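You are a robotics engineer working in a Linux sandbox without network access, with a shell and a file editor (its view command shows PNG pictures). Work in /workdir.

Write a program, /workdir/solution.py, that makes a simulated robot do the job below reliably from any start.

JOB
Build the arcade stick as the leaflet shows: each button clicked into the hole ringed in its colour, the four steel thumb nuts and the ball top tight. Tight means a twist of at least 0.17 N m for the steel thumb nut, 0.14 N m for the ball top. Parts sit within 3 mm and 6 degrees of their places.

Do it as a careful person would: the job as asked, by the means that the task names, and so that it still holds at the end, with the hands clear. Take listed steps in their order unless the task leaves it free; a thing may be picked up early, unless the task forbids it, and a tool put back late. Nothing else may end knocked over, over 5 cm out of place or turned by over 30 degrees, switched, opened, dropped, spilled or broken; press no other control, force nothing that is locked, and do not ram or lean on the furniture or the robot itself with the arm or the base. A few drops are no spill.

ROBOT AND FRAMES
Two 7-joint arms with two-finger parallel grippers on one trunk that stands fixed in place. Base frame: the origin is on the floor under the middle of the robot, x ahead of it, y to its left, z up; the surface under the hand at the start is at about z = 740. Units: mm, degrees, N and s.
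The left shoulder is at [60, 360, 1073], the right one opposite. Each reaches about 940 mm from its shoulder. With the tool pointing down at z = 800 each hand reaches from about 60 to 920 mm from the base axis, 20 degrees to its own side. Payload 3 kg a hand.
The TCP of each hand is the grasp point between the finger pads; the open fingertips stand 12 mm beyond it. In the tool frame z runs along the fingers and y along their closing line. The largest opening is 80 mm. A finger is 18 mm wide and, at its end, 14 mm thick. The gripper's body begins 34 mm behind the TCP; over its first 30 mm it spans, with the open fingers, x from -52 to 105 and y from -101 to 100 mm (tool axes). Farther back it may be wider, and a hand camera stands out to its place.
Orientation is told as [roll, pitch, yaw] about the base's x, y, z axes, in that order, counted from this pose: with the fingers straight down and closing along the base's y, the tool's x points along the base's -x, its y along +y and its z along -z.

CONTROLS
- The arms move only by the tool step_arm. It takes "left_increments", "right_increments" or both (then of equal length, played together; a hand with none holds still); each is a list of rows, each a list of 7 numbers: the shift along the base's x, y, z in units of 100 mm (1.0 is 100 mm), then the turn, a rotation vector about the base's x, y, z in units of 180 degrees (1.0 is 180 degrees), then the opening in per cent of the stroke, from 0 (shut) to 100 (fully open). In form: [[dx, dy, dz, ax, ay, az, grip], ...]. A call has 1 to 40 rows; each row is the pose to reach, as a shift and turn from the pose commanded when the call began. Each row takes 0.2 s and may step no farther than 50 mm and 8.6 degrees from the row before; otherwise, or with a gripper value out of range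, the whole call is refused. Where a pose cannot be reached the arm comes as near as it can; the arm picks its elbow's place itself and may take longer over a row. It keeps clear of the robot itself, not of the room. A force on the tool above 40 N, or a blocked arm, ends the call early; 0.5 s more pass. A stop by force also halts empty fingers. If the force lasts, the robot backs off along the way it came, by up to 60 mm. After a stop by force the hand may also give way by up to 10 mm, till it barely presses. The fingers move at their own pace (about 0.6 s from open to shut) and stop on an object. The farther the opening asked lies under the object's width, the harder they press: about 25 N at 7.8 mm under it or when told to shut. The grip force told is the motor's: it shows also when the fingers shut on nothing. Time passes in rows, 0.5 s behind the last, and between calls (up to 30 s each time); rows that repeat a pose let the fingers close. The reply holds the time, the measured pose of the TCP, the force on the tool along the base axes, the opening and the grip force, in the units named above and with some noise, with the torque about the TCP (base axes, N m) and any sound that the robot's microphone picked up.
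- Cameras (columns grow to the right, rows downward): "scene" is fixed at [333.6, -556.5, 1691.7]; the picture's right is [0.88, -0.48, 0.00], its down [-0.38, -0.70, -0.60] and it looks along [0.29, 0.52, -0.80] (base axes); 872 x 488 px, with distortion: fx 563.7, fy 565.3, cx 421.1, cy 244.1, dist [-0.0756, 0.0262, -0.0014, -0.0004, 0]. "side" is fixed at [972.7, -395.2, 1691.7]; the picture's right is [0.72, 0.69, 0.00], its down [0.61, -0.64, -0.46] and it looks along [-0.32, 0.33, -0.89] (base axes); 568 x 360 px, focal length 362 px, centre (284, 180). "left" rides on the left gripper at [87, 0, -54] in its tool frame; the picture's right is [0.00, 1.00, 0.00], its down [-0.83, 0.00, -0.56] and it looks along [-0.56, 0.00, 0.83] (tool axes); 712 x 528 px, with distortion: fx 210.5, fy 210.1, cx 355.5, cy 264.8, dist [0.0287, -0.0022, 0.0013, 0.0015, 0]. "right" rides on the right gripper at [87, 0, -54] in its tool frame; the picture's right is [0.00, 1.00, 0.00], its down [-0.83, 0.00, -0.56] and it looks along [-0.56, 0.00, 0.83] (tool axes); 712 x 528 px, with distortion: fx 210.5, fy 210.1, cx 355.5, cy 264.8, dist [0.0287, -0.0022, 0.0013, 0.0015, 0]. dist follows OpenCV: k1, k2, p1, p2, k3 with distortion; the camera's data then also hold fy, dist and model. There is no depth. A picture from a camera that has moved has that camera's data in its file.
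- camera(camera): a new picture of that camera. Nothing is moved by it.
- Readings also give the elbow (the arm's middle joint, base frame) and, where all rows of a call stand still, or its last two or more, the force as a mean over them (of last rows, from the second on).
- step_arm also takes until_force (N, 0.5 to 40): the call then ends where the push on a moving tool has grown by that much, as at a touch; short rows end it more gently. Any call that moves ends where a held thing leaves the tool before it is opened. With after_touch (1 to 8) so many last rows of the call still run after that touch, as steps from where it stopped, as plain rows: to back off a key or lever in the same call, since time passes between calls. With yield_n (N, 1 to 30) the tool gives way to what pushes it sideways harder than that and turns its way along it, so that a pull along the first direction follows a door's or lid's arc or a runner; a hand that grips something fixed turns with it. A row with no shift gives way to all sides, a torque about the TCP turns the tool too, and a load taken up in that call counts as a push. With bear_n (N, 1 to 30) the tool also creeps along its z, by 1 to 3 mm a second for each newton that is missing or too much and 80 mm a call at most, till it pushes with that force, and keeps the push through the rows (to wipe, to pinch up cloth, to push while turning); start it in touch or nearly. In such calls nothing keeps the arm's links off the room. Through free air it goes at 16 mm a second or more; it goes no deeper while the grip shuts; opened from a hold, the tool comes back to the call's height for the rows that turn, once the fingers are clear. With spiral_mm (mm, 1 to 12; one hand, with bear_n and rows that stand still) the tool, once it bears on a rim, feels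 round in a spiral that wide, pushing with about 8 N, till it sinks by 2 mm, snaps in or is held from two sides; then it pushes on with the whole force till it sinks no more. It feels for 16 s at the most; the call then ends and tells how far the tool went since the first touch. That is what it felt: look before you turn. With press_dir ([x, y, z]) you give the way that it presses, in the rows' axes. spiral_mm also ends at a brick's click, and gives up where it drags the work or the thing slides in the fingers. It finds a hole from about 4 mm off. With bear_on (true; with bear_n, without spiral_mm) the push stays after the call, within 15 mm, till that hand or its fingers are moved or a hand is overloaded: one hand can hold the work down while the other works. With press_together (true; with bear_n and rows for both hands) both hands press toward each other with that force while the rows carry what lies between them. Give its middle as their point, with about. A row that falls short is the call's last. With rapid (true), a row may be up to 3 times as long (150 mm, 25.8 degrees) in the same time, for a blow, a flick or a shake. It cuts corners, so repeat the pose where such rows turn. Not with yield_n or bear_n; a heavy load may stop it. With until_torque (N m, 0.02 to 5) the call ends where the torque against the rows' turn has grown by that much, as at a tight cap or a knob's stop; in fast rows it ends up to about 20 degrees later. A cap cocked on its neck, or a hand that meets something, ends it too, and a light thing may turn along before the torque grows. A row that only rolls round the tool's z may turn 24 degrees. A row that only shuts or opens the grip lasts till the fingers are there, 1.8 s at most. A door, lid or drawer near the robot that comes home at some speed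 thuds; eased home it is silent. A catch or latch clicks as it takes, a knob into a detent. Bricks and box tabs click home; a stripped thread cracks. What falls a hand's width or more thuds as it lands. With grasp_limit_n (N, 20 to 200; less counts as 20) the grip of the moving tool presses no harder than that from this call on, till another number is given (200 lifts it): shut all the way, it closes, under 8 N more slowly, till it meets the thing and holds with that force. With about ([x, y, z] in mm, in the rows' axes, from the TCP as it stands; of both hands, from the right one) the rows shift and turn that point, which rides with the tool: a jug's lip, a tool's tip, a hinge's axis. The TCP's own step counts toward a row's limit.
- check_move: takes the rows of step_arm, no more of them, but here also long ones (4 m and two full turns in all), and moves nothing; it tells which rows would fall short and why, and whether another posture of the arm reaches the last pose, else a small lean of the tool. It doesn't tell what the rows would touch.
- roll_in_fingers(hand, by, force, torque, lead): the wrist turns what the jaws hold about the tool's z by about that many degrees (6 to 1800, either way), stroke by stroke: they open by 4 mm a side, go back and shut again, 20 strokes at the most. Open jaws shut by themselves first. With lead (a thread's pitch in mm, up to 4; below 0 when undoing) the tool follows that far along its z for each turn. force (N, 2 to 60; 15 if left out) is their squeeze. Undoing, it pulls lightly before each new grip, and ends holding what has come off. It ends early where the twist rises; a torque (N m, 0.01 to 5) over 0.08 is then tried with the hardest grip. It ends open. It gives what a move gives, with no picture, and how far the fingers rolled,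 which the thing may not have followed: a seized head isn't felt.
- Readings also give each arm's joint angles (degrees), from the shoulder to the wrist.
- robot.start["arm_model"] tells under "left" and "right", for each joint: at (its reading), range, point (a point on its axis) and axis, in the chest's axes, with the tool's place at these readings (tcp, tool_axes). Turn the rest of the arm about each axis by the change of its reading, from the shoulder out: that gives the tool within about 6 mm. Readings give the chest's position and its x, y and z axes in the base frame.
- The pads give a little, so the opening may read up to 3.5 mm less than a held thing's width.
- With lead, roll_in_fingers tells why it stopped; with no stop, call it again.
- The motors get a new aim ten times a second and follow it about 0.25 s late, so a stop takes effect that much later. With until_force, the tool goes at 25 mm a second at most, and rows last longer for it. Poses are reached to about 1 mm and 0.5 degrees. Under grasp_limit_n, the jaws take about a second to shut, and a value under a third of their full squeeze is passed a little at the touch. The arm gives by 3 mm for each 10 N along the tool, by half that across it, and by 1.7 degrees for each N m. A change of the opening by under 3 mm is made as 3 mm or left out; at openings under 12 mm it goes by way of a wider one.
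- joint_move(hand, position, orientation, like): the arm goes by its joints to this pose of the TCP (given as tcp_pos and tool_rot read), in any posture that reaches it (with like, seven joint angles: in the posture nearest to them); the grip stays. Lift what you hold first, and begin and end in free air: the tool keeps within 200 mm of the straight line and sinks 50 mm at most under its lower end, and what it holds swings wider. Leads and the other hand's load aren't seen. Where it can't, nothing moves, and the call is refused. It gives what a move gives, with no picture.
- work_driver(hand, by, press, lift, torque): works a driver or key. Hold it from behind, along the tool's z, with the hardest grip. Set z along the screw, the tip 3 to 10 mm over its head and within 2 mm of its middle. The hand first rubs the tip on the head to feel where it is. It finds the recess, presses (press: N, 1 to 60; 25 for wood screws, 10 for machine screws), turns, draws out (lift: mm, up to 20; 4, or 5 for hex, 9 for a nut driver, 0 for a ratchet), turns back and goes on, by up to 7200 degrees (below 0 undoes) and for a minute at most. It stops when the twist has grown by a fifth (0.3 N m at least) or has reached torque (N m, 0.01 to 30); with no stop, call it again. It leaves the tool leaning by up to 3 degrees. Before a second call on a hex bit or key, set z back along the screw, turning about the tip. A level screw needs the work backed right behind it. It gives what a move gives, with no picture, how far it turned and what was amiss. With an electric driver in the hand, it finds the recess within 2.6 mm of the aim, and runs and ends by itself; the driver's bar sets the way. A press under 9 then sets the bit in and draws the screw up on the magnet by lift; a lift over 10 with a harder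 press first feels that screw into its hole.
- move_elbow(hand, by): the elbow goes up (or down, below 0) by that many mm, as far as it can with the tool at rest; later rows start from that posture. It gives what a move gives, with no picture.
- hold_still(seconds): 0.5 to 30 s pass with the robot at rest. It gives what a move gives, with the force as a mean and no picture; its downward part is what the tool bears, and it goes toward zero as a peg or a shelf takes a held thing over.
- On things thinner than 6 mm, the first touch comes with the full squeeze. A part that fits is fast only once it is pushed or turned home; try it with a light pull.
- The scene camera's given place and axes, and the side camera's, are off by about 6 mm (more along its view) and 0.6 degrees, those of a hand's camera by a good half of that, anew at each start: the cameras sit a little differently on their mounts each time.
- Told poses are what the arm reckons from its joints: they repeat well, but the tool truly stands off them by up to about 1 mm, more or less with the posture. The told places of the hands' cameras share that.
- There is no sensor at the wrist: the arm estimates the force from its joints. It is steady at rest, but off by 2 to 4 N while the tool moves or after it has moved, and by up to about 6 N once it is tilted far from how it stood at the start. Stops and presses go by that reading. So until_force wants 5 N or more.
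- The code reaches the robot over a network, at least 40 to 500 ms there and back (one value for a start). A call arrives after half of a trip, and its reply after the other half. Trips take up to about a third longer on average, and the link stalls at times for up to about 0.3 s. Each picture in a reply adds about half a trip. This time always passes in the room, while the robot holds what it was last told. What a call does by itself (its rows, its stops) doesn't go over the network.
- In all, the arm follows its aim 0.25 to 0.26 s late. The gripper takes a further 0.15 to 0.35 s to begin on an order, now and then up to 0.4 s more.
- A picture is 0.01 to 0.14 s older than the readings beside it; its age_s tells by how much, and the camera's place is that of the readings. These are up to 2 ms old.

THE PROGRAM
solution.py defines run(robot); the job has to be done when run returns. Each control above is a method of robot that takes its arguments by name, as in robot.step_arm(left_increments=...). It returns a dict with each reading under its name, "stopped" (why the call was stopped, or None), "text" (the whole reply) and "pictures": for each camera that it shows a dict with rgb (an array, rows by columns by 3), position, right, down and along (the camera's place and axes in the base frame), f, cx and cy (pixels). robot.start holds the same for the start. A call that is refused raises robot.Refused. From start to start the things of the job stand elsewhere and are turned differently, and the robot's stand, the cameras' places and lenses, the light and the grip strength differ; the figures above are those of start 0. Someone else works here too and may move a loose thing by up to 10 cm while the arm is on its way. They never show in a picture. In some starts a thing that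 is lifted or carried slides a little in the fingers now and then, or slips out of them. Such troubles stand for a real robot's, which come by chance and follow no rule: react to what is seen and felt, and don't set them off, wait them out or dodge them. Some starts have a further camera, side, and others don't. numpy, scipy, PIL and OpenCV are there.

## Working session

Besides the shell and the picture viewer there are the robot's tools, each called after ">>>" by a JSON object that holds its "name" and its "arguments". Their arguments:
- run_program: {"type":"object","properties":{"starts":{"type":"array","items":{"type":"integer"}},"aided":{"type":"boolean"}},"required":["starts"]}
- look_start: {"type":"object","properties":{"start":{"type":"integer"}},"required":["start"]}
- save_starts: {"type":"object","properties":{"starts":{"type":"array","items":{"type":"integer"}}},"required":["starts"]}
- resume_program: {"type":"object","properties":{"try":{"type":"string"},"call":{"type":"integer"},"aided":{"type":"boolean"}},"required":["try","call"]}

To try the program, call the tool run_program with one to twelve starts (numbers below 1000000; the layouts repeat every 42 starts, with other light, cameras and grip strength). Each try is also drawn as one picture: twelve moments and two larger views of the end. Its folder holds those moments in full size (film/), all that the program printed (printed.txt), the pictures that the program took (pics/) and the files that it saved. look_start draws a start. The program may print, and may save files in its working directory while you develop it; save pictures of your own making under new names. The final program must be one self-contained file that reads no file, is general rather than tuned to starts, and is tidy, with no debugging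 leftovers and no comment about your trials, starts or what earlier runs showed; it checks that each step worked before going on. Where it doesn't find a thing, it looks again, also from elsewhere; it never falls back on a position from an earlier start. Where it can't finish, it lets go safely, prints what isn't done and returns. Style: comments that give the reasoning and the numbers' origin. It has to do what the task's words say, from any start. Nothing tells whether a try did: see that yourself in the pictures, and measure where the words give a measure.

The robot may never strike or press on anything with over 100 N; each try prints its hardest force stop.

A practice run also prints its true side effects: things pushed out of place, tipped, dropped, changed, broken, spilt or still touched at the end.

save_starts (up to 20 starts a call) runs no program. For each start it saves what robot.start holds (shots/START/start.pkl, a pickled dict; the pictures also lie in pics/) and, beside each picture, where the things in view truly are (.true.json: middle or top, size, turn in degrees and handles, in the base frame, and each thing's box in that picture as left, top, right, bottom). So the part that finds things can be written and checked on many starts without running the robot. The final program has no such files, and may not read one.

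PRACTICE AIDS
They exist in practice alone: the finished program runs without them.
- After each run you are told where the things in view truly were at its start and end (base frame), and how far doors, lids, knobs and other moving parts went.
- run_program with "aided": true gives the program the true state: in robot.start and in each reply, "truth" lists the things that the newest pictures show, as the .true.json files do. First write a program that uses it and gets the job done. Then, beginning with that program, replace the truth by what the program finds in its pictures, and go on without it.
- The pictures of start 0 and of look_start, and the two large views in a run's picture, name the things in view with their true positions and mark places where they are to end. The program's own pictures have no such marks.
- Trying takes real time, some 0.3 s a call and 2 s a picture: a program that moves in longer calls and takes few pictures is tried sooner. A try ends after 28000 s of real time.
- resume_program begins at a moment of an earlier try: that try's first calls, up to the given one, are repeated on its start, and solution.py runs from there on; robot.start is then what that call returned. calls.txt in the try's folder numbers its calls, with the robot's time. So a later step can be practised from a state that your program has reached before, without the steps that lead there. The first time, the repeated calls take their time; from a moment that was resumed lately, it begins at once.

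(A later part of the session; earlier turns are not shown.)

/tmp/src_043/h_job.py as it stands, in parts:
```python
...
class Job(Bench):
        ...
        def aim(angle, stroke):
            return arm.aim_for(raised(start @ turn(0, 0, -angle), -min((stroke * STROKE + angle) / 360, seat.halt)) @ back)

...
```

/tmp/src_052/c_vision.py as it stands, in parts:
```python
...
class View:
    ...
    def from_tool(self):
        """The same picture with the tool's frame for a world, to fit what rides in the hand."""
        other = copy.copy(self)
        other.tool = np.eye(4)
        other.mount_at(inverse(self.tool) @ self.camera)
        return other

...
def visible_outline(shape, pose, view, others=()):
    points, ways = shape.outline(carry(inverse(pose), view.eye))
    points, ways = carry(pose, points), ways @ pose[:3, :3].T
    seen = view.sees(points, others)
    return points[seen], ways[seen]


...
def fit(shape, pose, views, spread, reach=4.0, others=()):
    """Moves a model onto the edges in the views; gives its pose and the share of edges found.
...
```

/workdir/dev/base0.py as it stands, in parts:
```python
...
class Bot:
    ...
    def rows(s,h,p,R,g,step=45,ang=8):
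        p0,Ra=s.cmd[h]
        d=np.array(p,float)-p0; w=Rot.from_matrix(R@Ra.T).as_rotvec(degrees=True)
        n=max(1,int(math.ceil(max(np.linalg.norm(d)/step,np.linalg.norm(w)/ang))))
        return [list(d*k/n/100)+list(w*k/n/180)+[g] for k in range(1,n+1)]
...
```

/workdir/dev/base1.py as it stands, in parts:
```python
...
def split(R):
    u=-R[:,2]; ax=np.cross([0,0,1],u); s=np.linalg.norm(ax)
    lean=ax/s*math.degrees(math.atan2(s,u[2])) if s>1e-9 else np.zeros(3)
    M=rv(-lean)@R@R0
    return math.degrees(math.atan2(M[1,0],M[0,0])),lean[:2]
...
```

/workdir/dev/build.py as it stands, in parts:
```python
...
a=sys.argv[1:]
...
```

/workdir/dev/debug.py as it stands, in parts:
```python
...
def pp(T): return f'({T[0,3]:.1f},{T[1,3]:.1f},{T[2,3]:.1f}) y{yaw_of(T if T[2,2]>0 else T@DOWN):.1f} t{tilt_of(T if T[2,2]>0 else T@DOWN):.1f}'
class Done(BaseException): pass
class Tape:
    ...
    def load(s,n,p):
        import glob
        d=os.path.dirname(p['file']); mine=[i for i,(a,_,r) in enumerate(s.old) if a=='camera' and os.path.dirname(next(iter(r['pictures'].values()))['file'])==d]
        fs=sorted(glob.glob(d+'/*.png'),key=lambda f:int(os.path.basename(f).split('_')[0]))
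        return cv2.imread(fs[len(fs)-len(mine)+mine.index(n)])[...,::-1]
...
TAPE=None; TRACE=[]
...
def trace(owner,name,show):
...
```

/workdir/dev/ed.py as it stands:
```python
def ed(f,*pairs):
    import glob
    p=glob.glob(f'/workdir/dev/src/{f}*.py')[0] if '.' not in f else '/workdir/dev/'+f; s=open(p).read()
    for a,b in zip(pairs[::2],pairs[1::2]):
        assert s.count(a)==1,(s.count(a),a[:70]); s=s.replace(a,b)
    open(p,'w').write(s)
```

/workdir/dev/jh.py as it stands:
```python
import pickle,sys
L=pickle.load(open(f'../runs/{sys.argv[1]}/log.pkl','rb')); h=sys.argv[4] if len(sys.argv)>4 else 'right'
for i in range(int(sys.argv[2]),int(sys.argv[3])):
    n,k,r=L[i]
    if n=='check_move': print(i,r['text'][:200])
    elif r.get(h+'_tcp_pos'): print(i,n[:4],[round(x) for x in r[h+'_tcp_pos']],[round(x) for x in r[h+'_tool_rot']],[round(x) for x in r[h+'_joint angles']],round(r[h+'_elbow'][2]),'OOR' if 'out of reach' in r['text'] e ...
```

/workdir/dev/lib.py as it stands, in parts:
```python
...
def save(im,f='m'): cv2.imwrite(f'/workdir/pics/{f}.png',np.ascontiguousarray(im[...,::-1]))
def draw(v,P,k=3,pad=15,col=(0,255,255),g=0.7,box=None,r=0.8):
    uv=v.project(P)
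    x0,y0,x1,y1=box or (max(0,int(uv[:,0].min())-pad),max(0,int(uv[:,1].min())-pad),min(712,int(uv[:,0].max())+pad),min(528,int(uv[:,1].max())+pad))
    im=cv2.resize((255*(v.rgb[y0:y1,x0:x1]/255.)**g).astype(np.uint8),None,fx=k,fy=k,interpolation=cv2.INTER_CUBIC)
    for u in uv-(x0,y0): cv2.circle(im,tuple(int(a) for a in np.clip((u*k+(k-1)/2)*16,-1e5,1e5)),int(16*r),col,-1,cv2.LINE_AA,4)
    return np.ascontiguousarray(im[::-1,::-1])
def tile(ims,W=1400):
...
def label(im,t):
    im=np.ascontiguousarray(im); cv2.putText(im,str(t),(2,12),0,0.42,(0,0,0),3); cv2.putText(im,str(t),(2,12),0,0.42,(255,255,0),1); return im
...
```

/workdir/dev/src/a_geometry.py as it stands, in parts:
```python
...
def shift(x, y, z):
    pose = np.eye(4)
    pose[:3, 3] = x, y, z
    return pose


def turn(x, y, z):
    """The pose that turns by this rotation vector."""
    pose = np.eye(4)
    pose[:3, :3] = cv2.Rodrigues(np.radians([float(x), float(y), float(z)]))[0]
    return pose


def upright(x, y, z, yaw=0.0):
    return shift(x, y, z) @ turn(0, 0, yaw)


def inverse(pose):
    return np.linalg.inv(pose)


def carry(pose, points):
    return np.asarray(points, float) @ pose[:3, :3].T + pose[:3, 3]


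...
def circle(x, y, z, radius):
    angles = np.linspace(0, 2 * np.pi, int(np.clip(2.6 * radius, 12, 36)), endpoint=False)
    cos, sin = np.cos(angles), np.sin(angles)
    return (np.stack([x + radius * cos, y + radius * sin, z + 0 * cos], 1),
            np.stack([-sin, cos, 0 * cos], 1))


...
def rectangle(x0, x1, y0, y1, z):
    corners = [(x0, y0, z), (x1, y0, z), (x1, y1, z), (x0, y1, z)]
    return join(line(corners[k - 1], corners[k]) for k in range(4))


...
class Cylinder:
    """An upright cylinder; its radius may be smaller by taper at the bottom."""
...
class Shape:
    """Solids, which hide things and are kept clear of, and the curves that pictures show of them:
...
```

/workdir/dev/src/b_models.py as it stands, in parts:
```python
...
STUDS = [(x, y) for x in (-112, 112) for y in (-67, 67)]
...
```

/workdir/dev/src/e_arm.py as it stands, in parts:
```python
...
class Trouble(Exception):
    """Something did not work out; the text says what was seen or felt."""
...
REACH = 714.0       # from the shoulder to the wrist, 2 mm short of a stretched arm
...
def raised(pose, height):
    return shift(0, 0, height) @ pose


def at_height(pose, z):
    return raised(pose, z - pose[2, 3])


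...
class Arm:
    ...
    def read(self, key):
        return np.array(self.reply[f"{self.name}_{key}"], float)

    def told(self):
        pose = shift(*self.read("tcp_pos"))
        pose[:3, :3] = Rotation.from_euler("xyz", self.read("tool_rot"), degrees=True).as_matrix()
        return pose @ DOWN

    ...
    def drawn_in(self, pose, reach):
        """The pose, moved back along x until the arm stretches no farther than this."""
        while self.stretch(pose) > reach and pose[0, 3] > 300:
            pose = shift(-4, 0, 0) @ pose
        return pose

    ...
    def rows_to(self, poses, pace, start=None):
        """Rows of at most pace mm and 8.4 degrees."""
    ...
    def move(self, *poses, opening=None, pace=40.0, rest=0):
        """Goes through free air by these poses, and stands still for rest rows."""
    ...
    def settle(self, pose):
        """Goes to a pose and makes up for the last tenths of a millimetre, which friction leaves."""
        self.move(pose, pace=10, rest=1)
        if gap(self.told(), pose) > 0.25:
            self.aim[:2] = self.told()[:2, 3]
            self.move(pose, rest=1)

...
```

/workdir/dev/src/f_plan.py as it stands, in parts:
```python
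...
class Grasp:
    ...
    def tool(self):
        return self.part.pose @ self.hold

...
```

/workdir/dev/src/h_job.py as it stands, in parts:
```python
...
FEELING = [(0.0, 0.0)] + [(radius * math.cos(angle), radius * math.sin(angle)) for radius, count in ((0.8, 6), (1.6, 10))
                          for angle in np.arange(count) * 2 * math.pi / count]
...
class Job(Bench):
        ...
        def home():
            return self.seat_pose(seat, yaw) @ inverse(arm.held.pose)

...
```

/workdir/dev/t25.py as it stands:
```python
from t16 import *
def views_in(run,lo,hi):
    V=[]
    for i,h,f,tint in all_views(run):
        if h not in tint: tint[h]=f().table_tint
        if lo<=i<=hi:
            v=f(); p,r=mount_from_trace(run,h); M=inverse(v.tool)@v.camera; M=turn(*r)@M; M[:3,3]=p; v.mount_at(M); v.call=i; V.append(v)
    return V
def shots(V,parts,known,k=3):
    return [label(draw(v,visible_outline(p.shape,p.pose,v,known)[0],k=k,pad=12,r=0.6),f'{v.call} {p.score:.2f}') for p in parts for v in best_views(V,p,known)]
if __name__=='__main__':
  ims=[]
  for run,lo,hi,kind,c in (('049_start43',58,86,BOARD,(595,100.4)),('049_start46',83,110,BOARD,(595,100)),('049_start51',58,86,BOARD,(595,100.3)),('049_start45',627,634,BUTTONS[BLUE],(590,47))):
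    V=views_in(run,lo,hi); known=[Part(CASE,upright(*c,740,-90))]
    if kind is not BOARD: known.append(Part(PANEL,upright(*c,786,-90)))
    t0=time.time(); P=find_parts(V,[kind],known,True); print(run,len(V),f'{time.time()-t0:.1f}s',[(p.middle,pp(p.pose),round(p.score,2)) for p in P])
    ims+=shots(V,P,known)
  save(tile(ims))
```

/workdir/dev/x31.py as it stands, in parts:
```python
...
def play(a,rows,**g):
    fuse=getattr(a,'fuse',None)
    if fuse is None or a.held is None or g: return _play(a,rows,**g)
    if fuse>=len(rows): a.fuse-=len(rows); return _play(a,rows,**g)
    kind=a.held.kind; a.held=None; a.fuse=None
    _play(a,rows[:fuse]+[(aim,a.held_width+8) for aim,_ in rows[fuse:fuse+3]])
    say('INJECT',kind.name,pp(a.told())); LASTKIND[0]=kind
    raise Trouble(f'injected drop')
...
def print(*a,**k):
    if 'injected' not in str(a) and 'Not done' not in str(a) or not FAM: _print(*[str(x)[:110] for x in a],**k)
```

```bash
cd /workdir/dev; python3 jh.py 075_start108 279 291; python3 jh.py 075_start108 360 371; python3 - <<'E'
import pickle
L=pickle.load(open('../runs/075_start108/log.pkl','rb'))
for i in (224,225,226,284,285,286,287,288,289,290,365,366,367,368,369,370):
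    n,k,r=L[i]; print(i,n,r.get('right_tcp_pos'),r.get('right_contact_force'),r.get('right_moment'),r.get('right_grip_width'),r.get('heard'),r.get('stopped'))
E
cat t41.py | head -12; cat > t51.py <<'E'
from t41 import *
run='075_start108'; ims=[]
for c,case in ((281,(595.6,49.8,739.3,-90.1)),(283,(595.6,49.8,739.3,-90.1)),(361,(595.5,49.9,739.2,-90.2)),(364,(595.5,49.9,739.2,-90.2))):
    v=views_in(run,c,c)[0]; C=upright(*case[:2],case[2],case[3])
    pts=np.concatenate([visible_outline(Shape([Cylinder(3,50,58.5,112,-67)],[circle(112,-67,50,3.5),rectangle(-142,142,-80,80,50)]),C,v)[0]])
    near=pts[np.linalg.norm(pts[:,:2]-carry(C,[112,-67,0])[:2],axis=1)<40]
    ims.append(label(draw(v,near,k=5,pad=12,r=0.6),c))
save(tile(ims))
E
python3 t51.py
```

```text
279 step [655, -191, 778] [0, 0, 150] [-2, 40, 18, 110, -22, 33, -120] 1264 
280 step [470, -125, 834] [0, 0, -132] [-17, 20, 43, 141, -30, 27, -177] 1350 
282 step [529, -61, 830] [0, 0, -132] [-8, 31, 39, 124, -34, 35, -172] 1310 
284 step [529, -61, 814] [0, 0, -132] [-6, 33, 37, 124, -36, 34, -171] 1301 
285 step [529, -61, 812] [0, 0, -132] [-6, 34, 37, 124, -36, 34, -171] 1300 
286 step [529, -61, 812] [0, 0, -132] [-6, 34, 37, 124, -36, 34, -171] 1300 
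287 step [530, -60, 810] [0, 0, -132] [-6, 34, 36, 123, -36, 33, -170] 1298 
288 step [529, -59, 810] [0, 0, -72] [54, 29, -20, 125, 21, 30, 90] 1313 
289 step [530, -60, 809] [0, 0, -132] [-6, 34, 36, 124, -36, 33, -171] 1299 
290 step [530, -60, 810] [0, 0, -133] [-6, 34, 36, 124, -36, 33, -170] 1299 
360 step [470, -126, 835] [0, 0, -133] [-33, 28, 58, 139, -47, 34, -164] 1331 
362 move [470, -126, 835] [0, 0, -133] [-6, 17, 33, 142, -22, 26, -182] 1356 OOR
363 step [528, -62, 831] [0, 0, -133] [1, 28, 30, 125, -26, 34, -177] 1319 
365 step [528, -61, 815] [0, 0, -133] [2, 30, 29, 124, -28, 32, -175] 1310 
366 step [528, -62, 813] [0, 0, -133] [2, 30, 29, 124, -28, 32, -175] 1309 
367 step [529, -61, 811] [0, 0, -133] [2, 31, 29, 124, -29, 32, -175] 1308 
368 step [529, -61, 811] [1, -1, -72] [64, 31, -30, 125, 28, 30, 86] 1308 
369 step [528, -60, 810] [1, -1, -132] [4, 30, 27, 124, -28, 32, -176] 1308 
370 step [529, -61, 810] [1, -1, -133] [4, 30, 27, 124, -28, 32, -175] 1308 
224 step_arm [661.8, 163.0, 809.7] [-5.5, -1.7, 6.4] [-0.18, 0.01, 0.11] 21.1 None None
225 step_arm [661.6, 163.1, 808.8] [-2.9, 1.5, 3.3] [-0.22, -0.07, 0.14] 21.1 None None
226 step_arm [661.9, 162.9, 809.7] [-0.7, -0.2, -0.1] [-0.12, 0.01, 0.04] 31.2 None None
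284 step_arm [528.8, -61.1, 814.2] [0.0, 0.1, 1.3] [-0.16, 0.19, 0.15] 21.8 None None
285 step_arm [528.7, -61.0, 812.0] [0.2, -0.1, 2.7] [-0.11, 0.21, 0.14] 21.8 None None
286 step_arm [528.7, -61.0, 812.0] [0.2, -0.2, 3.0] [-0.13, 0.19, 0.12] 21.8 None None
287 step_arm [529.8, -60.2, 810.1] [-0.1, 1.0, 10.3] [-0.18, 0.03, 0.15] 21.8 None None
288 step_arm [528.9, -59.4, 810.3] [0.3, -1.7, 3.0] [0.09, -0.09, -0.05] 21.8 None None
289 step_arm [529.5, -60.0, 809.1] [-1.3, 0.5, 0.8] [-0.16, -0.09, -0.19] 31.6 None None
290 step_arm [529.8, -60.5, 809.9] [-1.0, 0.8, 3.2] [-0.28, 0.07, -0.13] 0.0 None None
365 step_arm [528.5, -61.4, 814.9] [-1.3, -0.4, 2.6] [0.03, -0.15, 0.06] 21.4 None None
366 step_arm [528.4, -61.5, 812.8] [0.9, 0.7, 1.7] [-0.08, 0.13, 0.09] 21.4 None None
367 step_arm [528.9, -61.1, 811.2] [-1.2, -1.5, 12.8] [-0.02, 0.02, 0.08] 21.4 None None
368 step_arm [528.7, -61.4, 811.4] [0.3, 0.1, 4.6] [-0.12, 0.17, 0.0] 21.4 None None
369 step_arm [528.5, -60.5, 810.5] [-0.4, 0.9, 0.5] [-0.2, -0.12, -0.07] 31.6 None None
370 step_arm [528.8, -60.9, 810.4] [0.8, -0.4, 1.6] [-0.07, 0.0, -0.01] 0.0 None None
from t25 import *
def crop(v,c,r=40,k=3):
    x,y=v.project(np.array([c],float))[0].astype(int)
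    im=cv2.copyMakeBorder(v.rgb,r,r,r,r,cv2.BORDER_CONSTANT)[y:y+2*r,x:x+2*r]
    return label(cv2.resize(im,None,fx=k,fy=k,interpolation=cv2.INTER_CUBIC),f'{v.call}')
if __name__=='__main__':
    ims=[]
    for lo,hi,c in ((310,321,(366,-117,757)),(340,351,(360,-115,757)),(370,382,(362,-112,757))):
        ims+=[crop(v,c,45,3) for v in views_in('059_start4002',lo,hi)]
    save(tile(ims,1100))
```

View /workdir/pics/m.png

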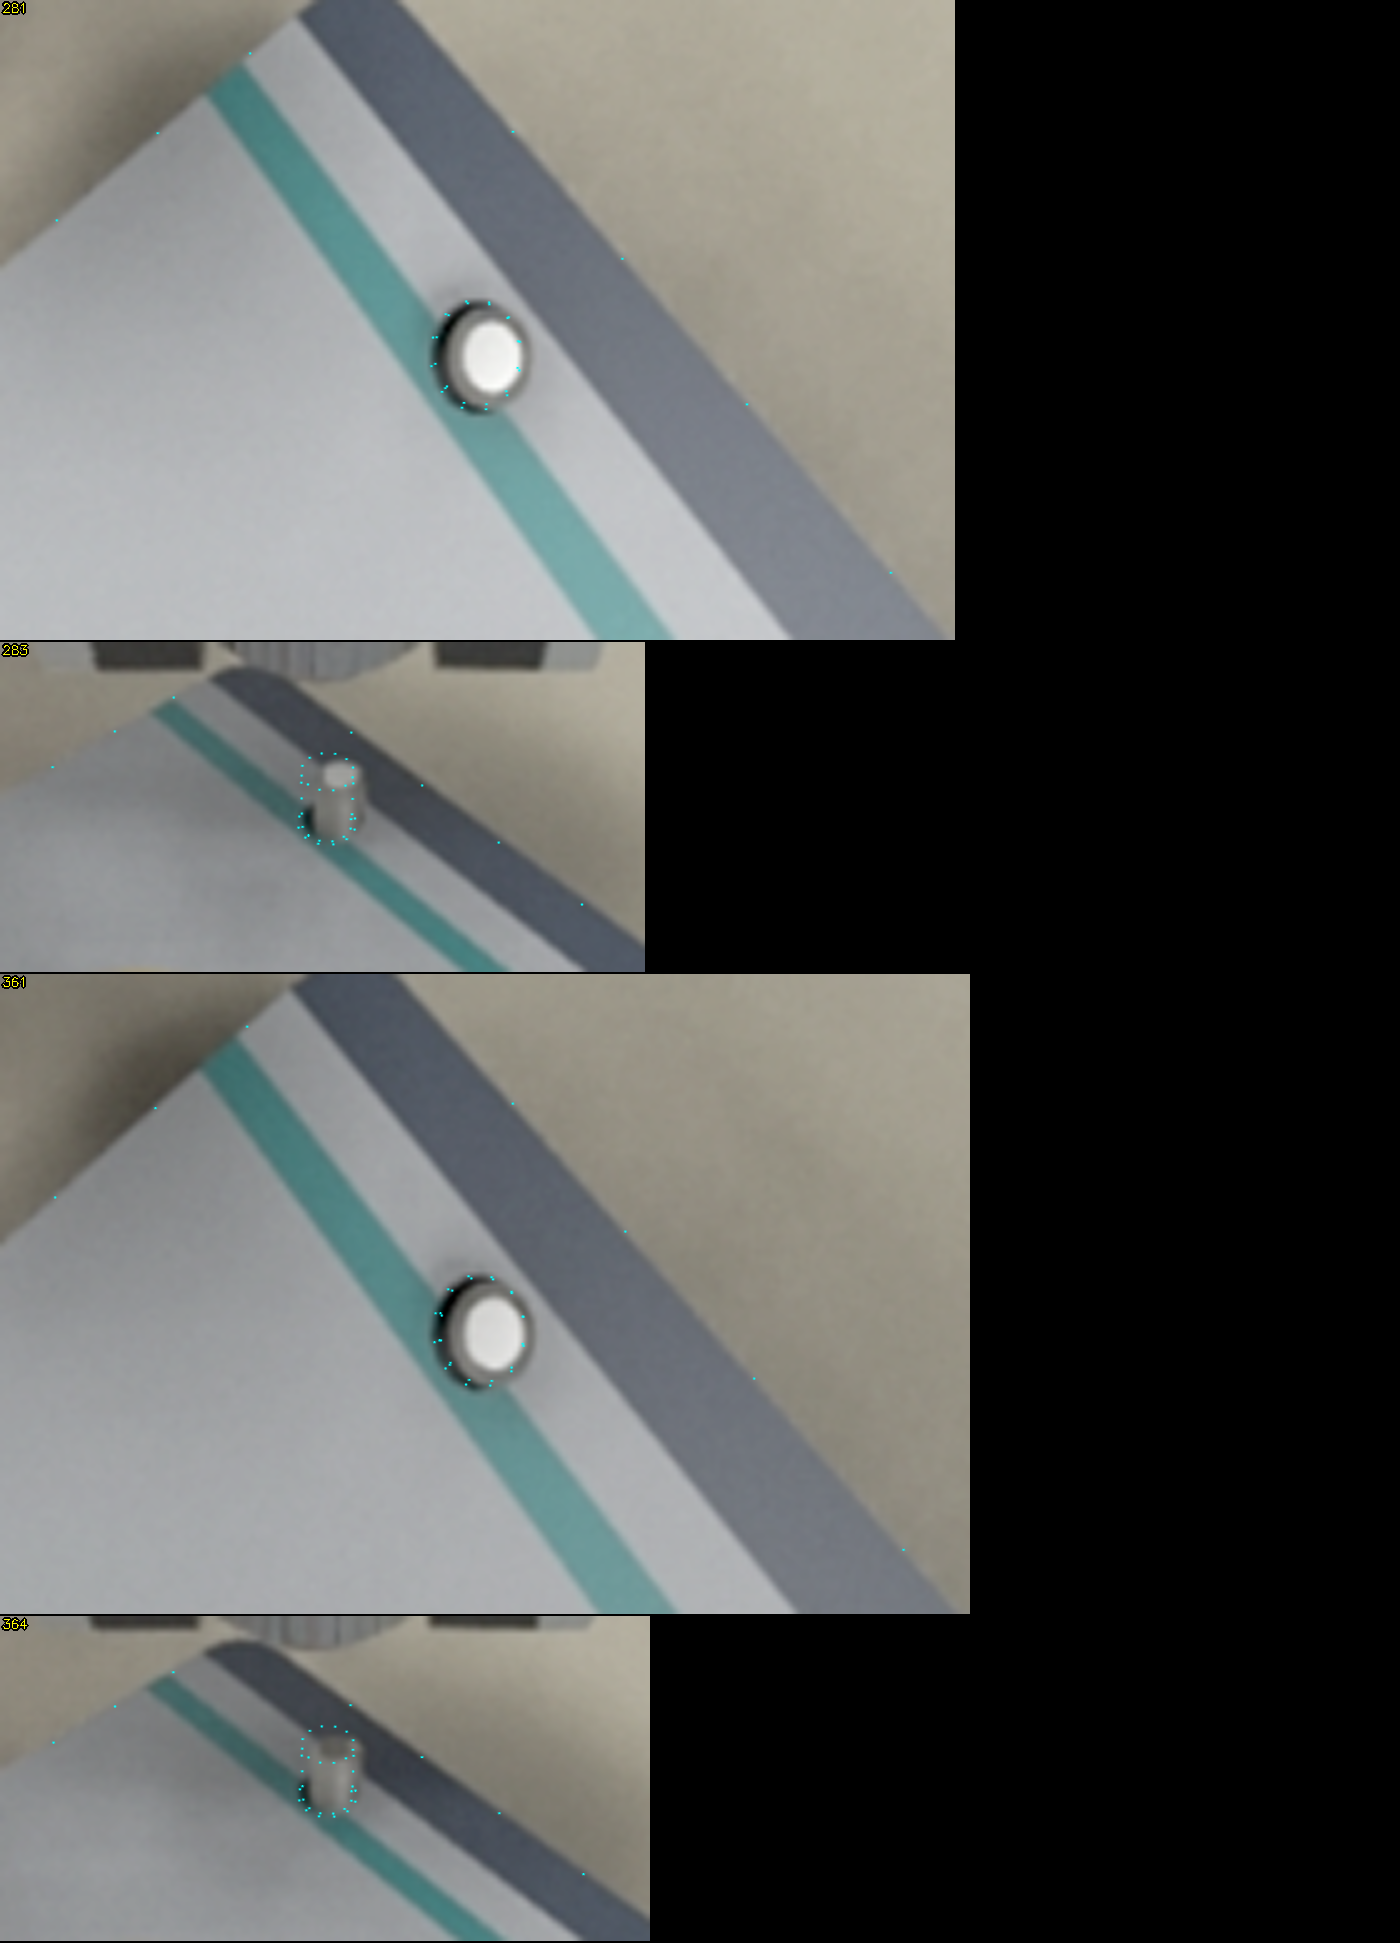

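```bash
cd /workdir/dev; cat build.py; cat > x50.py <<'E'
def start_thread(s,arm,seat,home):
    pushed = raised(home, seat.halt - 2.5)
    arm.move(raised(home, seat.entry + 4), pace=8)
    arm.settle(raised(home, seat.entry + 1.5))
    print('home',pp(home))
    pts=[(r*math.cos(a),r*math.sin(a)) for r,n in ((4,8),(3,8),(2,8),(1,6),(0,1)) for a in np.arange(n)*2*math.pi/n]
    for x,y in pts:
        arm.settle(shift(x,y,0)@raised(home, seat.entry + 1.5))
        aims=arm.rows_to([shift(x,y,0)@pushed],1); why=arm.play([(a,0) for a in aims+aims[-1:]*2])
        d=(arm.told()-home)[:3,3]; print(round(x,1),round(y,1),d.round(2),arm.read('contact_force'),why)
        arm.move(shift(*d[:2],0)@raised(home, seat.entry + 1.5),pace=1,rest=2); print('    up',(arm.told()-home)[:3,3].round(2),arm.read('contact_force'))
        if arm.read('contact_force')[2]<-4: break
    raise Done('x')
_st=Job.start_thread
Job.start_thread=lambda s,*a: start_thread(s,*a) if len(TAPE.log)>280 else _st(s,*a)
E
python3 build.py 075_start108 286 x50.py
```

```text
import glob,sys
s=''.join(open(f).read() for f in sorted(glob.glob('/workdir/dev/src/*.py')))
a=sys.argv[1:]
if a[:1]!=['final']:
    src=(glob.glob(f'/workdir/runs/{a[0]}')[0],int(a[1])) if len(a)>1 and a[0]!='-' else (None,0)
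    s+=open('/workdir/dev/debug.py').read().replace("exec(open('/workdir/dev/traces.py').read())",open('/workdir/dev/traces.py').read())+f'\nRESUME={src!r}\n'
    if len(a)>2: s+=open(a[2]).read()
compile(s,'solution.py','exec'); open('/workdir/solution.py','w').write(s); print(len(s.split('\n')),'lines')
2215 lines
```

>>> {"name": "resume_program", "arguments": {"try": "075_start108", "call": 286}}

```text
start 108: the program ran to its end; ended at 873 s after 122 calls; force stops 0; side effects: as nut is still touched; picture: runs/076_start108/film.png
truly, at the start (base frame, mm): lever unit middle [751.0, 203.0, 780.0], turned -105.0 degrees; encoder board middle [733.0, 61.0, 759.0], turned 3.0 degrees; shaft sleeve middle [812.0, -287.0, 757.0], turned -105.0 degrees; dust washer middle [739.0, -62.0, 757.0], turned -87.0 degrees; control panel middle [635.0, 353.0, 768.0], turned -7.0 degrees; steel thumb nut middle [744.0, -333.0, 746.0], turned 84.0 degrees; steel thumb nut middle [780.0, -128.0, 746.0], turned 62.0 degrees; steel thumb nut middle [424.0, -78.0, 746.0], turned 158.0 degrees; steel thumb nut middle [655.0, -191.0, 746.0], turned -92.0 degrees; red arcade button middle [560.0, -151.0, 755.0], turned 93.0 degrees; yellow arcade button middle [498.0, -335.0, 755.0], turned 110.0 degrees; blue arcade button middle [587.0, -377.0, 755.0], turned 154.0 degrees; white arcade button middle [319.0, -166.0, 755.0], turned -119.0 degrees; blue arcade button middle [419.0, -197.0, 755.0], turned 40.0 degrees; white arcade button middle [714.0, -169.0, 755.0], turned 135.0 degrees; red arcade button middle [610.0, -157.0, 755.0], turned -90.0 degrees
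truly, at the end (base frame, mm): lever unit middle [591.0, 129.0, 786.0], turned -92.0 degrees; encoder board middle [587.0, 8.0, 760.0], turned -91.0 degrees; shaft sleeve middle [812.0, -287.0, 757.0], turned -105.0 degrees; dust washer middle [739.0, -62.0, 757.0], turned -87.0 degrees; control panel middle [593.0, 53.0, 788.0], turned -91.0 degrees; steel thumb nut middle [662.0, 164.0, 796.0], turned -134.0 degrees; steel thumb nut middle [780.0, -128.0, 746.0], turned 62.0 degrees; steel thumb nut middle [528.0, 166.0, 796.0], turned -144.0 degrees; steel thumb nut middle [529.0, -63.0, 805.0], turned -27.0 degrees; red arcade button middle [560.0, -151.0, 755.0], turned 93.0 degrees; yellow arcade button middle [498.0, -335.0, 755.0], turned 110.0 degrees; blue arcade button middle [587.0, -377.0, 755.0], turned 154.0 degrees; white arcade button middle [319.0, -166.0, 755.0], turned -119.0 degrees; blue arcade button middle [419.0, -197.0, 755.0], turned 40.0 degrees; white arcade button middle [714.0, -169.0, 755.0], turned 135.0 degrees; red arcade button middle [610.0, -157.0, 755.0], turned -90.0 degrees
  up [-4.23 -0.4   9.89] [-0.2  1.9  0.1]
-2.8 -2.8 [-2.63 -2.7   8.79] [-3.5 -2.6 14.2] None
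    up [-2.33 -2.5   9.99] [-0.1  0.3 -0.2]
-0.0 -4.0 [ 0.57 -3.3   8.99] [-3.6 -1.6 12.3] None
    up [ 0.77 -3.3   9.89] [-0.6  1.1  0.1]
2.8 -2.8 [ 3.67 -2.6   8.29] [-2.3  0.  13.8] None
    up [ 4.27 -2.5   9.49] [-0.4  0.   0.1]
3.0 0.0 [3.87 1.   8.19] [ 1.7 -0.2 12.2] None
    up [4.07 1.3  9.49] [-0.3  0.4 -0.3]
2.1 2.1 [2.67 3.   7.79] [-1.1  1.2 11.3] None
    up [3.17 3.1  9.69] [-0.5 -0.3 -0.4]
0.0 3.0 [0.37 3.4  7.89] [-1.7  0.6  9.4] None
    up [-0.23  3.    9.69] [-0.4 -0.5 -0.7]
-2.1 2.1 [-2.33  1.8   8.49] [-2.9 -2.8 12.6] None
    up [-2.33  1.8   8.59] [ 2.2  3.7 -2.6]
-3.0 0.0 [-3.13  0.9   8.39] [ 0.1  6.2 11.2] None
    up [-2.93  0.6   9.89] [ 2.4  7.9 -0.1]
-2.1 -2.1 [-2.53 -1.    8.29] [-4.4  7.5 10.9] None
    up [-2.93 -1.    9.39] [-1.5  7.9 -1.7]
-0.0 -3.0 [ 0.37 -3.7   8.49] [-8.2  4.3 14.1] None
    up [ 0.47 -4.2   9.19] [-4.1  8.4  0.3]
2.1 -2.1 [ 1.87 -3.9   7.89] [-11.1  -2.   15.6] None
    up [ 1.77 -4.4   8.59] [-6.4  4.5  0. ]
2.0 0.0 [ 3.67 -2.5   7.39] [-10.8 -12.3  15.8] None
    up [ 3.87 -2.7   7.49] [-10.3  -4.8   1.9]
1.4 1.4 [2.27 1.4  7.29] [ -7.2 -16.8  16. ] None
    up [2.17 1.5  7.29] [ -2.6 -12.8   1.6]
0.0 2.0 [0.87 2.7  7.19] [ -4.2 -12.6  12.9] None
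    up [0.77 2.8  7.39] [ -1.3 -11.3  -0.2]
-1.4 1.4 [-3.03  5.    7.49] [-2.9 -1.9 10.9] None
    up [-3.83  5.1   8.79] [ 2.4 -6.2  0. ]
-2.0 0.0 [-1.43  0.2   8.89] [-4.2 -1.7 14.1] None
    up [-1.33  0.4   9.79] [-0.6  1.2  1. ]
-1.4 -1.4 [-1.03 -1.8   8.79] [-3.8 -1.9 13.8] None
    up [-1.03 -2.    9.89] [-1.   0.8  1.2]
-0.0 -2.0 [ 0.37 -2.    8.59] [-3.5 -2.5 13.9] None
    up [ 0.47 -2.    9.89] [ 0.2  1.3 -0.2]
1.4 -1.4 [ 2.07 -0.9   8.79] [-3.6 -1.2 13.2] None
    up [ 2.27 -0.6   9.79] [-0.7  0.8  0.2]
1.0 0.0 [0.77 0.7  8.49] [-2.  -3.1 13.8] None
    up [1.07 0.6  9.79] [ 0.3 -0.1  0.4]
0.5 0.9 [1.17 1.4  8.79] [-3.4 -2.3 12.8] None
    up [1.47 1.6  9.49] [ 0.5  0.7 -0.9]
-0.5 0.9 [0.07 0.7  8.79] [-2.2 -3.  14.8] None
    up [-0.03  0.9   9.79] [0.2 0.  0.8]
-1.0 0.0 [-0.43 -0.3   8.59] [-3.2 -1.7 13. ] None
    up [-0.63 -0.9   9.49] [0.2 0.9 0.4]
-0.5 -0.9 [-0.33 -0.9   8.89] [-2.1 -2.5 13.5] None
    up [-0.43 -1.3   9.79] [-1.4  0.   0.8]
0.5 -0.9 [1.27 0.1  8.69] [-2.8 -3.6 12.9] None
    up [1.37 0.   9.69] [-1.1 -1.3  1.1]
0.0 0.0 [ 1.07 -0.3   8.59] [-2.7 -1.7 13.9] None
    up [ 0.87 -0.5   9.79] [0.2 1.2 1.1]
calls 409 real 254 cpu 32
```

```bash
cd /workdir/dev; head -12 ../runs/076_start108/printed.txt; grep -n "locate\|survey" ../runs/075_start108/trace.txt | awk '$1+0<140' | cut -c1-150 | head -24; python3 - <<'E'
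import json,glob
print(open(glob.glob('/workdir/runs/075_start108/pics/283*.json')[0]).read()[:600])
E
```

```text
home (529.0,-61.3,802.1) y-132.4 t0.3
4.0 0.0 [5.47 0.8  7.79] [-2.3 -0.6 10.6] None
    up [6.27 0.6  9.89] [-1.2  0.4  0.1]
2.8 2.8 [3.07 3.2  7.69] [ 0.5 -1.   9.8] None
    up [2.27 2.8  9.39] [ 0.8 -0.1  0. ]
0.0 4.0 [1.27 4.3  7.19] [-1.  -0.4 10. ] None
    up [1.07 4.7  9.49] [ 0.3  0.9 -0.3]
-2.8 2.8 [-2.93  2.3   7.49] [ 0.1 -3.7 11. ] None
    up [-3.33  2.4   9.59] [0.5 1.  0.1]
-4.0 0.0 [-3.83 -0.3   7.89] [-1.4 -1.3 10.9] None
    up [-4.23 -0.4   9.89] [-0.2  1.9  0.1]
-2.8 -2.8 [-2.63 -2.7   8.79] [-3.5 -2.6 14.2] None
2:44 65s survey case (595.2,50.4,740.0) y-90.0 t0.0 mounts [ 86.34   0.36 -53.41][0.12 0.22 0.29] [ 89.48   0.88 -61.32][-0.02 -0.1  -0.13]
10:58 119s locate (595.4,50.3,739.9) y-90.0 t0.0
14:69 134s locate (595.4,50.5,739.8) y-90.0 t0.0
23:83 160s locate (595.2,50.1,739.7) y-90.0 t0.0
27:94 174s locate (595.4,50.1,739.5) y-90.0 t0.0
38:116 208s locate (595.4,49.7,740.1) y-89.8 t0.0
40:119 212s locate (595.3,49.6,740.0) y-89.8 t0.0
49:133 230s locate (595.2,49.8,739.7) y-89.7 t0.0
56:203 443s locate (593.8,50.7,739.7) y-90.0 t0.0
65:218 472s locate (595.0,50.5,740.1) y-90.1 t0.0
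71:267 613s locate (595.2,49.9,739.9) y-90.2 t0.0
80:281 632s locate (595.6,49.8,739.3) y-90.1 t0.0
120:361 881s locate (595.5,49.9,739.2) y-90.2 t0.0Traceback (most recent call last):
  File "<stdin>", line 2, in <module>
IndexError: list index out of range
```

```bash
cd /workdir/dev; cat > x50.py <<'E'
def start_thread(s,arm,seat,home):
    pushed = raised(home, seat.halt - 2.5)
    arm.move(raised(home, seat.entry + 4), pace=8)
    arm.settle(raised(home, seat.entry + 1.5))
    def rep(t): print(t,(arm.told()-home)[:3,3].round(2),arm.read('contact_force'),arm.reply['stopped'],arm.reply['time_s'])
    aims = arm.rows_to([pushed, *(pushed @ shift(x, y, 0) for x, y in FEELING[1:7]), pushed], 1)
    arm.play([(aim, 0) for aim in aims + aims[-1:] * 2]); rep('small')
    for r in (1.6,2.6):
        for k in range(0,12,3):
            aims=arm.rows_to([pushed@turn(0,0,30*a)@shift(r,0,0)@turn(0,0,-30*a) for a in range(k,k+4)],1)
            arm.play([(aim, 0) for aim in aims + aims[-1:] * 2]); rep(f'{r} {k} aim {(arm.pose-home)[:2,3].round(1)}')
    arm.move(pushed,pace=1,rest=2); rep('end')
_st=Job.start_thread
Job.start_thread=lambda s,*a: start_thread(s,*a) if len(TAPE.log)>280 else _st(s,*a)
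_ins=Job.insist
def ins(s,seat):
    if len(TAPE.log)>290: raise Done('x')
    _ins(s,seat)
Job.insist=ins
def rec(s): raise Done('failed')
_rec=Job.recover
Job.recover=lambda s: rec(s) if len(TAPE.log)>280 else _rec(s)
E
python3 build.py 075_start108 286 x50.py
```

```text
2222 lines
```

>>> {"name": "resume_program", "arguments": {"try": "075_start108", "call": 286}}

```text
start 108: the program ran to its end; ended at 820 s after 53 calls; force stops 1, the hardest at 40 N; side effects: none; picture: runs/077_start108/film.png
truly, at the start (base frame, mm): lever unit middle [751.0, 203.0, 780.0], turned -105.0 degrees; encoder board middle [733.0, 61.0, 759.0], turned 3.0 degrees; shaft sleeve middle [812.0, -287.0, 757.0], turned -105.0 degrees; dust washer middle [739.0, -62.0, 757.0], turned -87.0 degrees; control panel middle [635.0, 353.0, 768.0], turned -7.0 degrees; steel thumb nut middle [744.0, -333.0, 746.0], turned 84.0 degrees; steel thumb nut middle [780.0, -128.0, 746.0], turned 62.0 degrees; steel thumb nut middle [424.0, -78.0, 746.0], turned 158.0 degrees; steel thumb nut middle [655.0, -191.0, 746.0], turned -92.0 degrees; red arcade button middle [560.0, -151.0, 755.0], turned 93.0 degrees; yellow arcade button middle [498.0, -335.0, 755.0], turned 110.0 degrees; blue arcade button middle [587.0, -377.0, 755.0], turned 154.0 degrees; white arcade button middle [319.0, -166.0, 755.0], turned -119.0 degrees; blue arcade button middle [419.0, -197.0, 755.0], turned 40.0 degrees; white arcade button middle [714.0, -169.0, 755.0], turned 135.0 degrees; red arcade button middle [610.0, -157.0, 755.0], turned -90.0 degrees
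truly, at the end (base frame, mm): lever unit middle [590.0, 126.0, 786.0], turned -90.0 degrees; encoder board middle [589.0, 5.0, 760.0], turned -90.0 degrees; shaft sleeve middle [812.0, -287.0, 757.0], turned -105.0 degrees; dust washer middle [739.0, -62.0, 757.0], turned -87.0 degrees; control panel middle [594.0, 50.0, 788.0], turned -90.0 degrees; steel thumb nut middle [661.0, 162.0, 796.0], turned -134.0 degrees; steel thumb nut middle [780.0, -128.0, 746.0], turned 62.0 degrees; steel thumb nut middle [527.0, 162.0, 796.0], turned -143.0 degrees; steel thumb nut middle [526.0, -62.0, 796.0], turned -57.0 degrees; red arcade button middle [560.0, -151.0, 755.0], turned 93.0 degrees; yellow arcade button middle [498.0, -335.0, 755.0], turned 110.0 degrees; blue arcade button middle [587.0, -377.0, 755.0], turned 154.0 degrees; white arcade button middle [319.0, -166.0, 755.0], turned -119.0 degrees; blue arcade button middle [419.0, -197.0, 755.0], turned 40.0 degrees; white arcade button middle [714.0, -169.0, 755.0], turned 135.0 degrees; red arcade button middle [610.0, -157.0, 755.0], turned -90.0 degrees
small [1.27 1.   7.99] [-1.9  0.1  9.7] None 671.3
1.6 0 aim [ 1.2 -1.1] [1.57 1.2  7.89] [-3.6  1.7 10.9] None 673.3
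1.6 3 aim [-1.1 -1.2] [1.07 0.1  7.89] [ 0.7  2.4 10. ] None 674.9
1.6 6 aim [-1.2  1.1] [1.07 0.8  7.99] [-0.7 -2.5 12.8] None 676.4
1.6 9 aim [1.1 1.2] [1.07 1.7  7.79] [-3.3 -0.3  9.3] None 678.0
2.6 0 aim [ 1.9 -1.8] [2.67 0.4  7.69] [0.7 5.  9.7] None 680.5
2.6 3 aim [-1.8 -1.9] [ 1.37 -0.7   7.79] [ 4.3  2.3 11.8] None 682.7
2.6 6 aim [-1.6  1.1] [-1.63  1.1   7.09] [-0.9  1.   0.9] stopped in row 8 (right hand): the force on the tool passed its limit at 40 N (the readings are from after the stop); the commanded pose is now the measured one 684.7
2.6 9 aim [1.8 1.9] [-1.63  1.1   7.09] [-14.4  -5.5  11.9] None 687.6
end [-1.63  1.1   7.09] [-7.4  0.5  9.2] None 689.2
calls 340 real 175 cpu 30
```

```bash
cd /workdir/dev; cat > /tmp/e.py <<'E'
from ed import ed
ed('h',
'''        """Sets the held part on its thread under a light push, which is 2.5 mm of the arm's give, and
        stirs it in a small circle. The chamfers draw it in from some 3 mm off."""
        pushed = raised(home, seat.halt - 2.5)
        arm.move(raised(home, seat.entry + 4), pace=8)
        arm.settle(raised(home, seat.entry + 1.5))
        aims = arm.rows_to([pushed, *(pushed @ shift(x, y, 0) for x, y in FEELING[1:7]), pushed], 1)
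        if arm.play([(aim, 0) for aim in aims + aims[-1:] * 2]):        # the jolt as it takes may stop the arm
            arm.play([(aim, 0) for aim in arm.rows_to([at_height(arm.pose, pushed[2, 3])], 1)])
''',
'''        """Sets the held part on its thread under a light push, which is 2.5 mm of the arm's give, and rubs it
        to and fro till it is held sideways. The chamfers draw it in from 1.5 mm off; friction eats 1.3 mm of a rub."""
        pushed = raised(home, seat.halt - 2.5)
        arm.move(raised(home, seat.entry + 4), pace=8)
        arm.settle(raised(home, seat.entry + 1.5))
        rubs = [pushed @ shift(*carry(turn(0, 0, angle), [0, 3.8, 0])) for angle in (0, 180, 300, 120, 240, 60, 180)]
        if not (arm.glide([pushed], 1, rest=2) or arm.glide(rubs, 1.3, until_force=9)):     # it may take with a jolt
            raise Trouble(f"the {seat.kind.name} does not take its thread")
        arm.glide([at_height(arm.pose, pushed[2, 3])], 1)
''',
'''            arm.play([(aim, 0) for aim in arm.rows_to([at_height(arm.pose, home[2, 3] - 12)], 1.5)], until_force=force)
''',
'''            arm.glide([at_height(arm.pose, home[2, 3] - 12)], 1.5, until_force=force)
''')
ed('e',
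'''    def move(self, *poses, opening=None, pace=40.0, rest=0):
        """Goes through free air by these poses, and stands still for rest rows."""
        aims = self.rows_to(poses, pace)
        why = self.play([(aim, self.opening if opening is None else opening) for aim in aims + aims[-1:] * rest])
''',
'''    def glide(self, poses, pace, opening=None, rest=0, **guards):
        """Goes by these poses, and stands still for rest rows. Gives why it was cut short, or None."""
        aims = self.rows_to(poses, pace)
        return self.play([(aim, self.opening if opening is None else opening) for aim in aims + aims[-1:] * rest], **guards)

    def move(self, *poses, opening=None, pace=40.0, rest=0):
        """Goes through free air, where nothing should stop it."""
        why = self.glide(poses, pace, opening, rest)
''',
'''            why = self.play([(aim, self.opening) for aim in self.rows_to([pose], pace)], until_force=force)
''','''            why = self.glide([pose], pace, until_force=force)
''',
'''        aims = self.rows_to([self.drawn_in(at_height(self.pose, z), REACH)], 5) if z > self.aim[2] else []
        return "force" not in (self.play([(aim, self.opening) for aim in aims], until_force=15) or "")
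''',
'''        top = self.drawn_in(at_height(self.pose, z), REACH)
        return z <= self.aim[2] or "force" not in (self.glide([top], 5, until_force=15) or "")
''')
E
PYTHONPATH=. python3 /tmp/e.py; cat > x50.py <<'E'
_glide=Arm.glide
def glide(a,*p,**k):
    w=_glide(a,*p,**k)
    if 286<len(TAPE.log)<292: print(pp(a.told()),a.read('contact_force'),w,a.reply['time_s'])
    return w
Arm.glide=glide
_st=Job.start_thread
def old(s,arm,seat,home):
    pushed = raised(home, seat.halt - 2.5)
    arm.move(raised(home, seat.entry + 4), pace=8)
    arm.settle(raised(home, seat.entry + 1.5))
    aims = arm.rows_to([pushed, *(pushed @ shift(x, y, 0) for x, y in FEELING[1:7]), pushed], 1)
    if arm.play([(aim, 0) for aim in aims + aims[-1:] * 2]): arm.play([(aim, 0) for aim in arm.rows_to([at_height(arm.pose, pushed[2, 3])], 1)])
def new(s,arm,seat,home):
    _st(s,arm,seat,home)
    pushed=arm.pose; print('again, captured')
    for f in (9,9,12):
        rubs = [pushed @ shift(*carry(turn(0, 0, angle), [0, 3.8, 0])) for angle in (0, 180, 300, 120, 240, 60, 180)]
        w=arm.glide(rubs,1.3,until_force=f); print(w,pp(arm.told()),arm.read('contact_force'),arm.reply['time_s']); arm.glide([pushed],1,rest=2); print('  ',pp(arm.told()),arm.read('contact_force'))
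    raise Done('x')
Job.start_thread=lambda s,*a: new(s,*a) if len(TAPE.log)>280 else old(s,*a)
E
python3 build.py 075_start108 286 x50.py
```

```text
2226 lines
```

>>> {"name": "resume_program", "arguments": {"try": "075_start108", "call": 286}}

```text
start 108: the program ran to its end; ended at 695 s after 9 calls; force stops 1, the hardest at 40 N; side effects: as nut is still touched; picture: runs/078_start108/film.png
truly, at the start (base frame, mm): lever unit middle [751.0, 203.0, 780.0], turned -105.0 degrees; encoder board middle [733.0, 61.0, 759.0], turned 3.0 degrees; shaft sleeve middle [812.0, -287.0, 757.0], turned -105.0 degrees; dust washer middle [739.0, -62.0, 757.0], turned -87.0 degrees; control panel middle [635.0, 353.0, 768.0], turned -7.0 degrees; steel thumb nut middle [744.0, -333.0, 746.0], turned 84.0 degrees; steel thumb nut middle [780.0, -128.0, 746.0], turned 62.0 degrees; steel thumb nut middle [424.0, -78.0, 746.0], turned 158.0 degrees; steel thumb nut middle [655.0, -191.0, 746.0], turned -92.0 degrees; red arcade button middle [560.0, -151.0, 755.0], turned 93.0 degrees; yellow arcade button middle [498.0, -335.0, 755.0], turned 110.0 degrees; blue arcade button middle [587.0, -377.0, 755.0], turned 154.0 degrees; white arcade button middle [319.0, -166.0, 755.0], turned -119.0 degrees; blue arcade button middle [419.0, -197.0, 755.0], turned 40.0 degrees; white arcade button middle [714.0, -169.0, 755.0], turned 135.0 degrees; red arcade button middle [610.0, -157.0, 755.0], turned -90.0 degrees
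truly, at the end (base frame, mm): lever unit middle [590.0, 125.0, 786.0], turned -90.0 degrees; encoder board middle [588.0, 5.0, 760.0], turned -90.0 degrees; shaft sleeve middle [812.0, -287.0, 757.0], turned -105.0 degrees; dust washer middle [739.0, -62.0, 757.0], turned -87.0 degrees; control panel middle [594.0, 49.0, 788.0], turned -90.0 degrees; steel thumb nut middle [661.0, 162.0, 796.0], turned -134.0 degrees; steel thumb nut middle [780.0, -128.0, 746.0], turned 62.0 degrees; steel thumb nut middle [527.0, 162.0, 796.0], turned -143.0 degrees; steel thumb nut middle [526.0, -62.0, 802.0], turned -29.0 degrees; red arcade button middle [560.0, -151.0, 755.0], turned 93.0 degrees; yellow arcade button middle [498.0, -335.0, 755.0], turned 110.0 degrees; blue arcade button middle [587.0, -377.0, 755.0], turned 154.0 degrees; white arcade button middle [319.0, -166.0, 755.0], turned -119.0 degrees; blue arcade button middle [419.0, -197.0, 755.0], turned 40.0 degrees; white arcade button middle [714.0, -169.0, 755.0], turned 135.0 degrees; red arcade button middle [610.0, -157.0, 755.0], turned -90.0 degrees
(528.7,-61.0,812.0) y-132.4 t0.3 [ 0.2 -0.2  3. ] None 638.0
(529.4,-60.8,810.4) y-132.4 t0.3 [-2.9 -1.4 13.9] None 670.4
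(527.9,-60.4,809.5) y-132.4 t0.6 [0.3 1.2 0.3] stopped in row 21 (right hand): the force on the tool passed its limit at 40 N (the readings are from after the stop); the commanded pose is now the measured one 675.1
(527.9,-60.4,809.5) y-132.4 t0.6 [-1.9  0.1  7.8] None 676.5
again, captured
(528.0,-60.3,809.4) y-132.4 t0.4 [0.4 1.2 0.4] stopped in row 14 (right hand): the force on the tool changed by as much as was asked; the commanded pose now lies on the row's line, as far along as the tool got 679.9
stopped in row 14 (right hand): the force on the tool changed by as much as was asked; the commanded pose now lies on the row's line, as far along as the tool got (528.0,-60.3,809.4) y-132.4 t0.4 [0.4 1.2 0.4] 679.9
   (528.0,-60.3,809.4) y-132.5 t0.4 [-2.9 -0.4 11.1]
stopped in row 15 (right hand): the force on the tool changed by as much as was asked; the commanded pose now lies on the row's line, as far along as the tool got (528.0,-60.3,809.4) y-132.4 t0.3 [0.4 1.9 0.8] 685.3
   (528.0,-60.3,809.4) y-132.5 t0.4 [-2.3 -0.5 10. ]
stopped in row 27 (right hand): the force on the tool changed by as much as was asked; the commanded pose now lies on the row's line, as far along as the tool got (528.1,-60.3,809.4) y-132.6 t0.7 [-0.1  1.   1.3] 693.1
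   (528.1,-60.3,809.4) y-132.7 t0.6 [-3.  -1.  11.2]
calls 296 real 86 cpu 31
```

```bash
cd /workdir/dev; cat > t52.py <<'E'
from t41 import *
STUD=Shape([Cylinder(3,0,7.6)],[circle(0,0,8.5,2)])
R=[];ims=[]
for run in sorted(os.path.basename(d) for d in glob.glob('/workdir/runs/075_*')):
    T=[l.split() for l in open(f'/workdir/runs/{run}/trace.txt')]; L=open(f'/workdir/runs/{run}/trace.txt').read().split('\n')
    for k,l in enumerate(L):
        if ' start_thread [' in l and int(l.split()[0])<520:
            off=np.array(l.split('[')[1].split(']')[0].split(),float)
            back=L[k::-1]; loc=next(x for x in back if ' locate (' in x); ch=[x for x in back if ' check_held ' in x][:2]; bg=next(x for x in back if 'mounting=True' in x)
            c=np.array(loc.split('(')[1].split(')')[0].split(','),float); yaw=float(loc.split(' y')[1].split()[0]); C=upright(*c,yaw)
            to=np.array(bg.split('to (')[1].split(')')[0].split(','),float)
            P=min((C@shift(*s,50) for s in STUDS),key=lambda p:np.linalg.norm(p[:2,3]-to[:2]))
            V=views_in(run,int(ch[1].split()[0]),int(ch[0].split()[0])); a,b=V[0],V[-1]
            p1,s1=fit(STUD,P,[a],(1,1,0,0,0,0),4)
            q,s2=fit(STUD,inverse(b.tool)@p1,[b.from_tool()],(0.4,1,0,0,0,0),3); p2=b.tool@q
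            q,s3=fit(STUD,inverse(b.tool)@p1,[b.from_tool()],(1,1,0,0,0,0),3); p3=b.tool@q
            d=[(p-P)[:2,3] for p in (p1,p2,p3)]
            R.append([*off[:2],*d[0],*d[1],*d[2]]); print(run[-3:],l.split()[0],off,d[0].round(2),d[1].round(2),d[2].round(2),round(s1,2),round(s2,2))
            if len(ims)<24: ims+=[draw(a,visible_outline(STUD,p1,a)[0],k=5,pad=6,r=0.5),draw(b,visible_outline(STUD,p2,b)[0],k=6,pad=6,r=0.5)]
R=np.array([r for r in R]); ok=np.ones(len(R),bool)
for k in (None,2,4,6):
    e=R[:,:2]-(0 if k is None else R[:,k:k+2]); print(k,np.sqrt((e**2).sum(1).mean()),np.median(np.linalg.norm(e,axis=1)))
save(tile(ims))
E
python3 t52.py
```

```text
Traceback (most recent call last):
  File "/workdir/dev/t52.py", line 4, in <module>
    for run in sorted(os.path.basename(d) for d in glob.glob('/workdir/runs/075_*')):
               ~~~~~~^^^^^^^^^^^^^^^^^^^^^^^^^^^^^^^^^^^^^^^^^^^^^^^^^^^^^^^^^^^^^^^
  File "/workdir/dev/t52.py", line 4, in <genexpr>
    for run in sorted(os.path.basename(d) for d in glob.glob('/workdir/runs/075_*')):
                      ^^
NameError: name 'os' is not defined. Did you forget to import 'os'?
```

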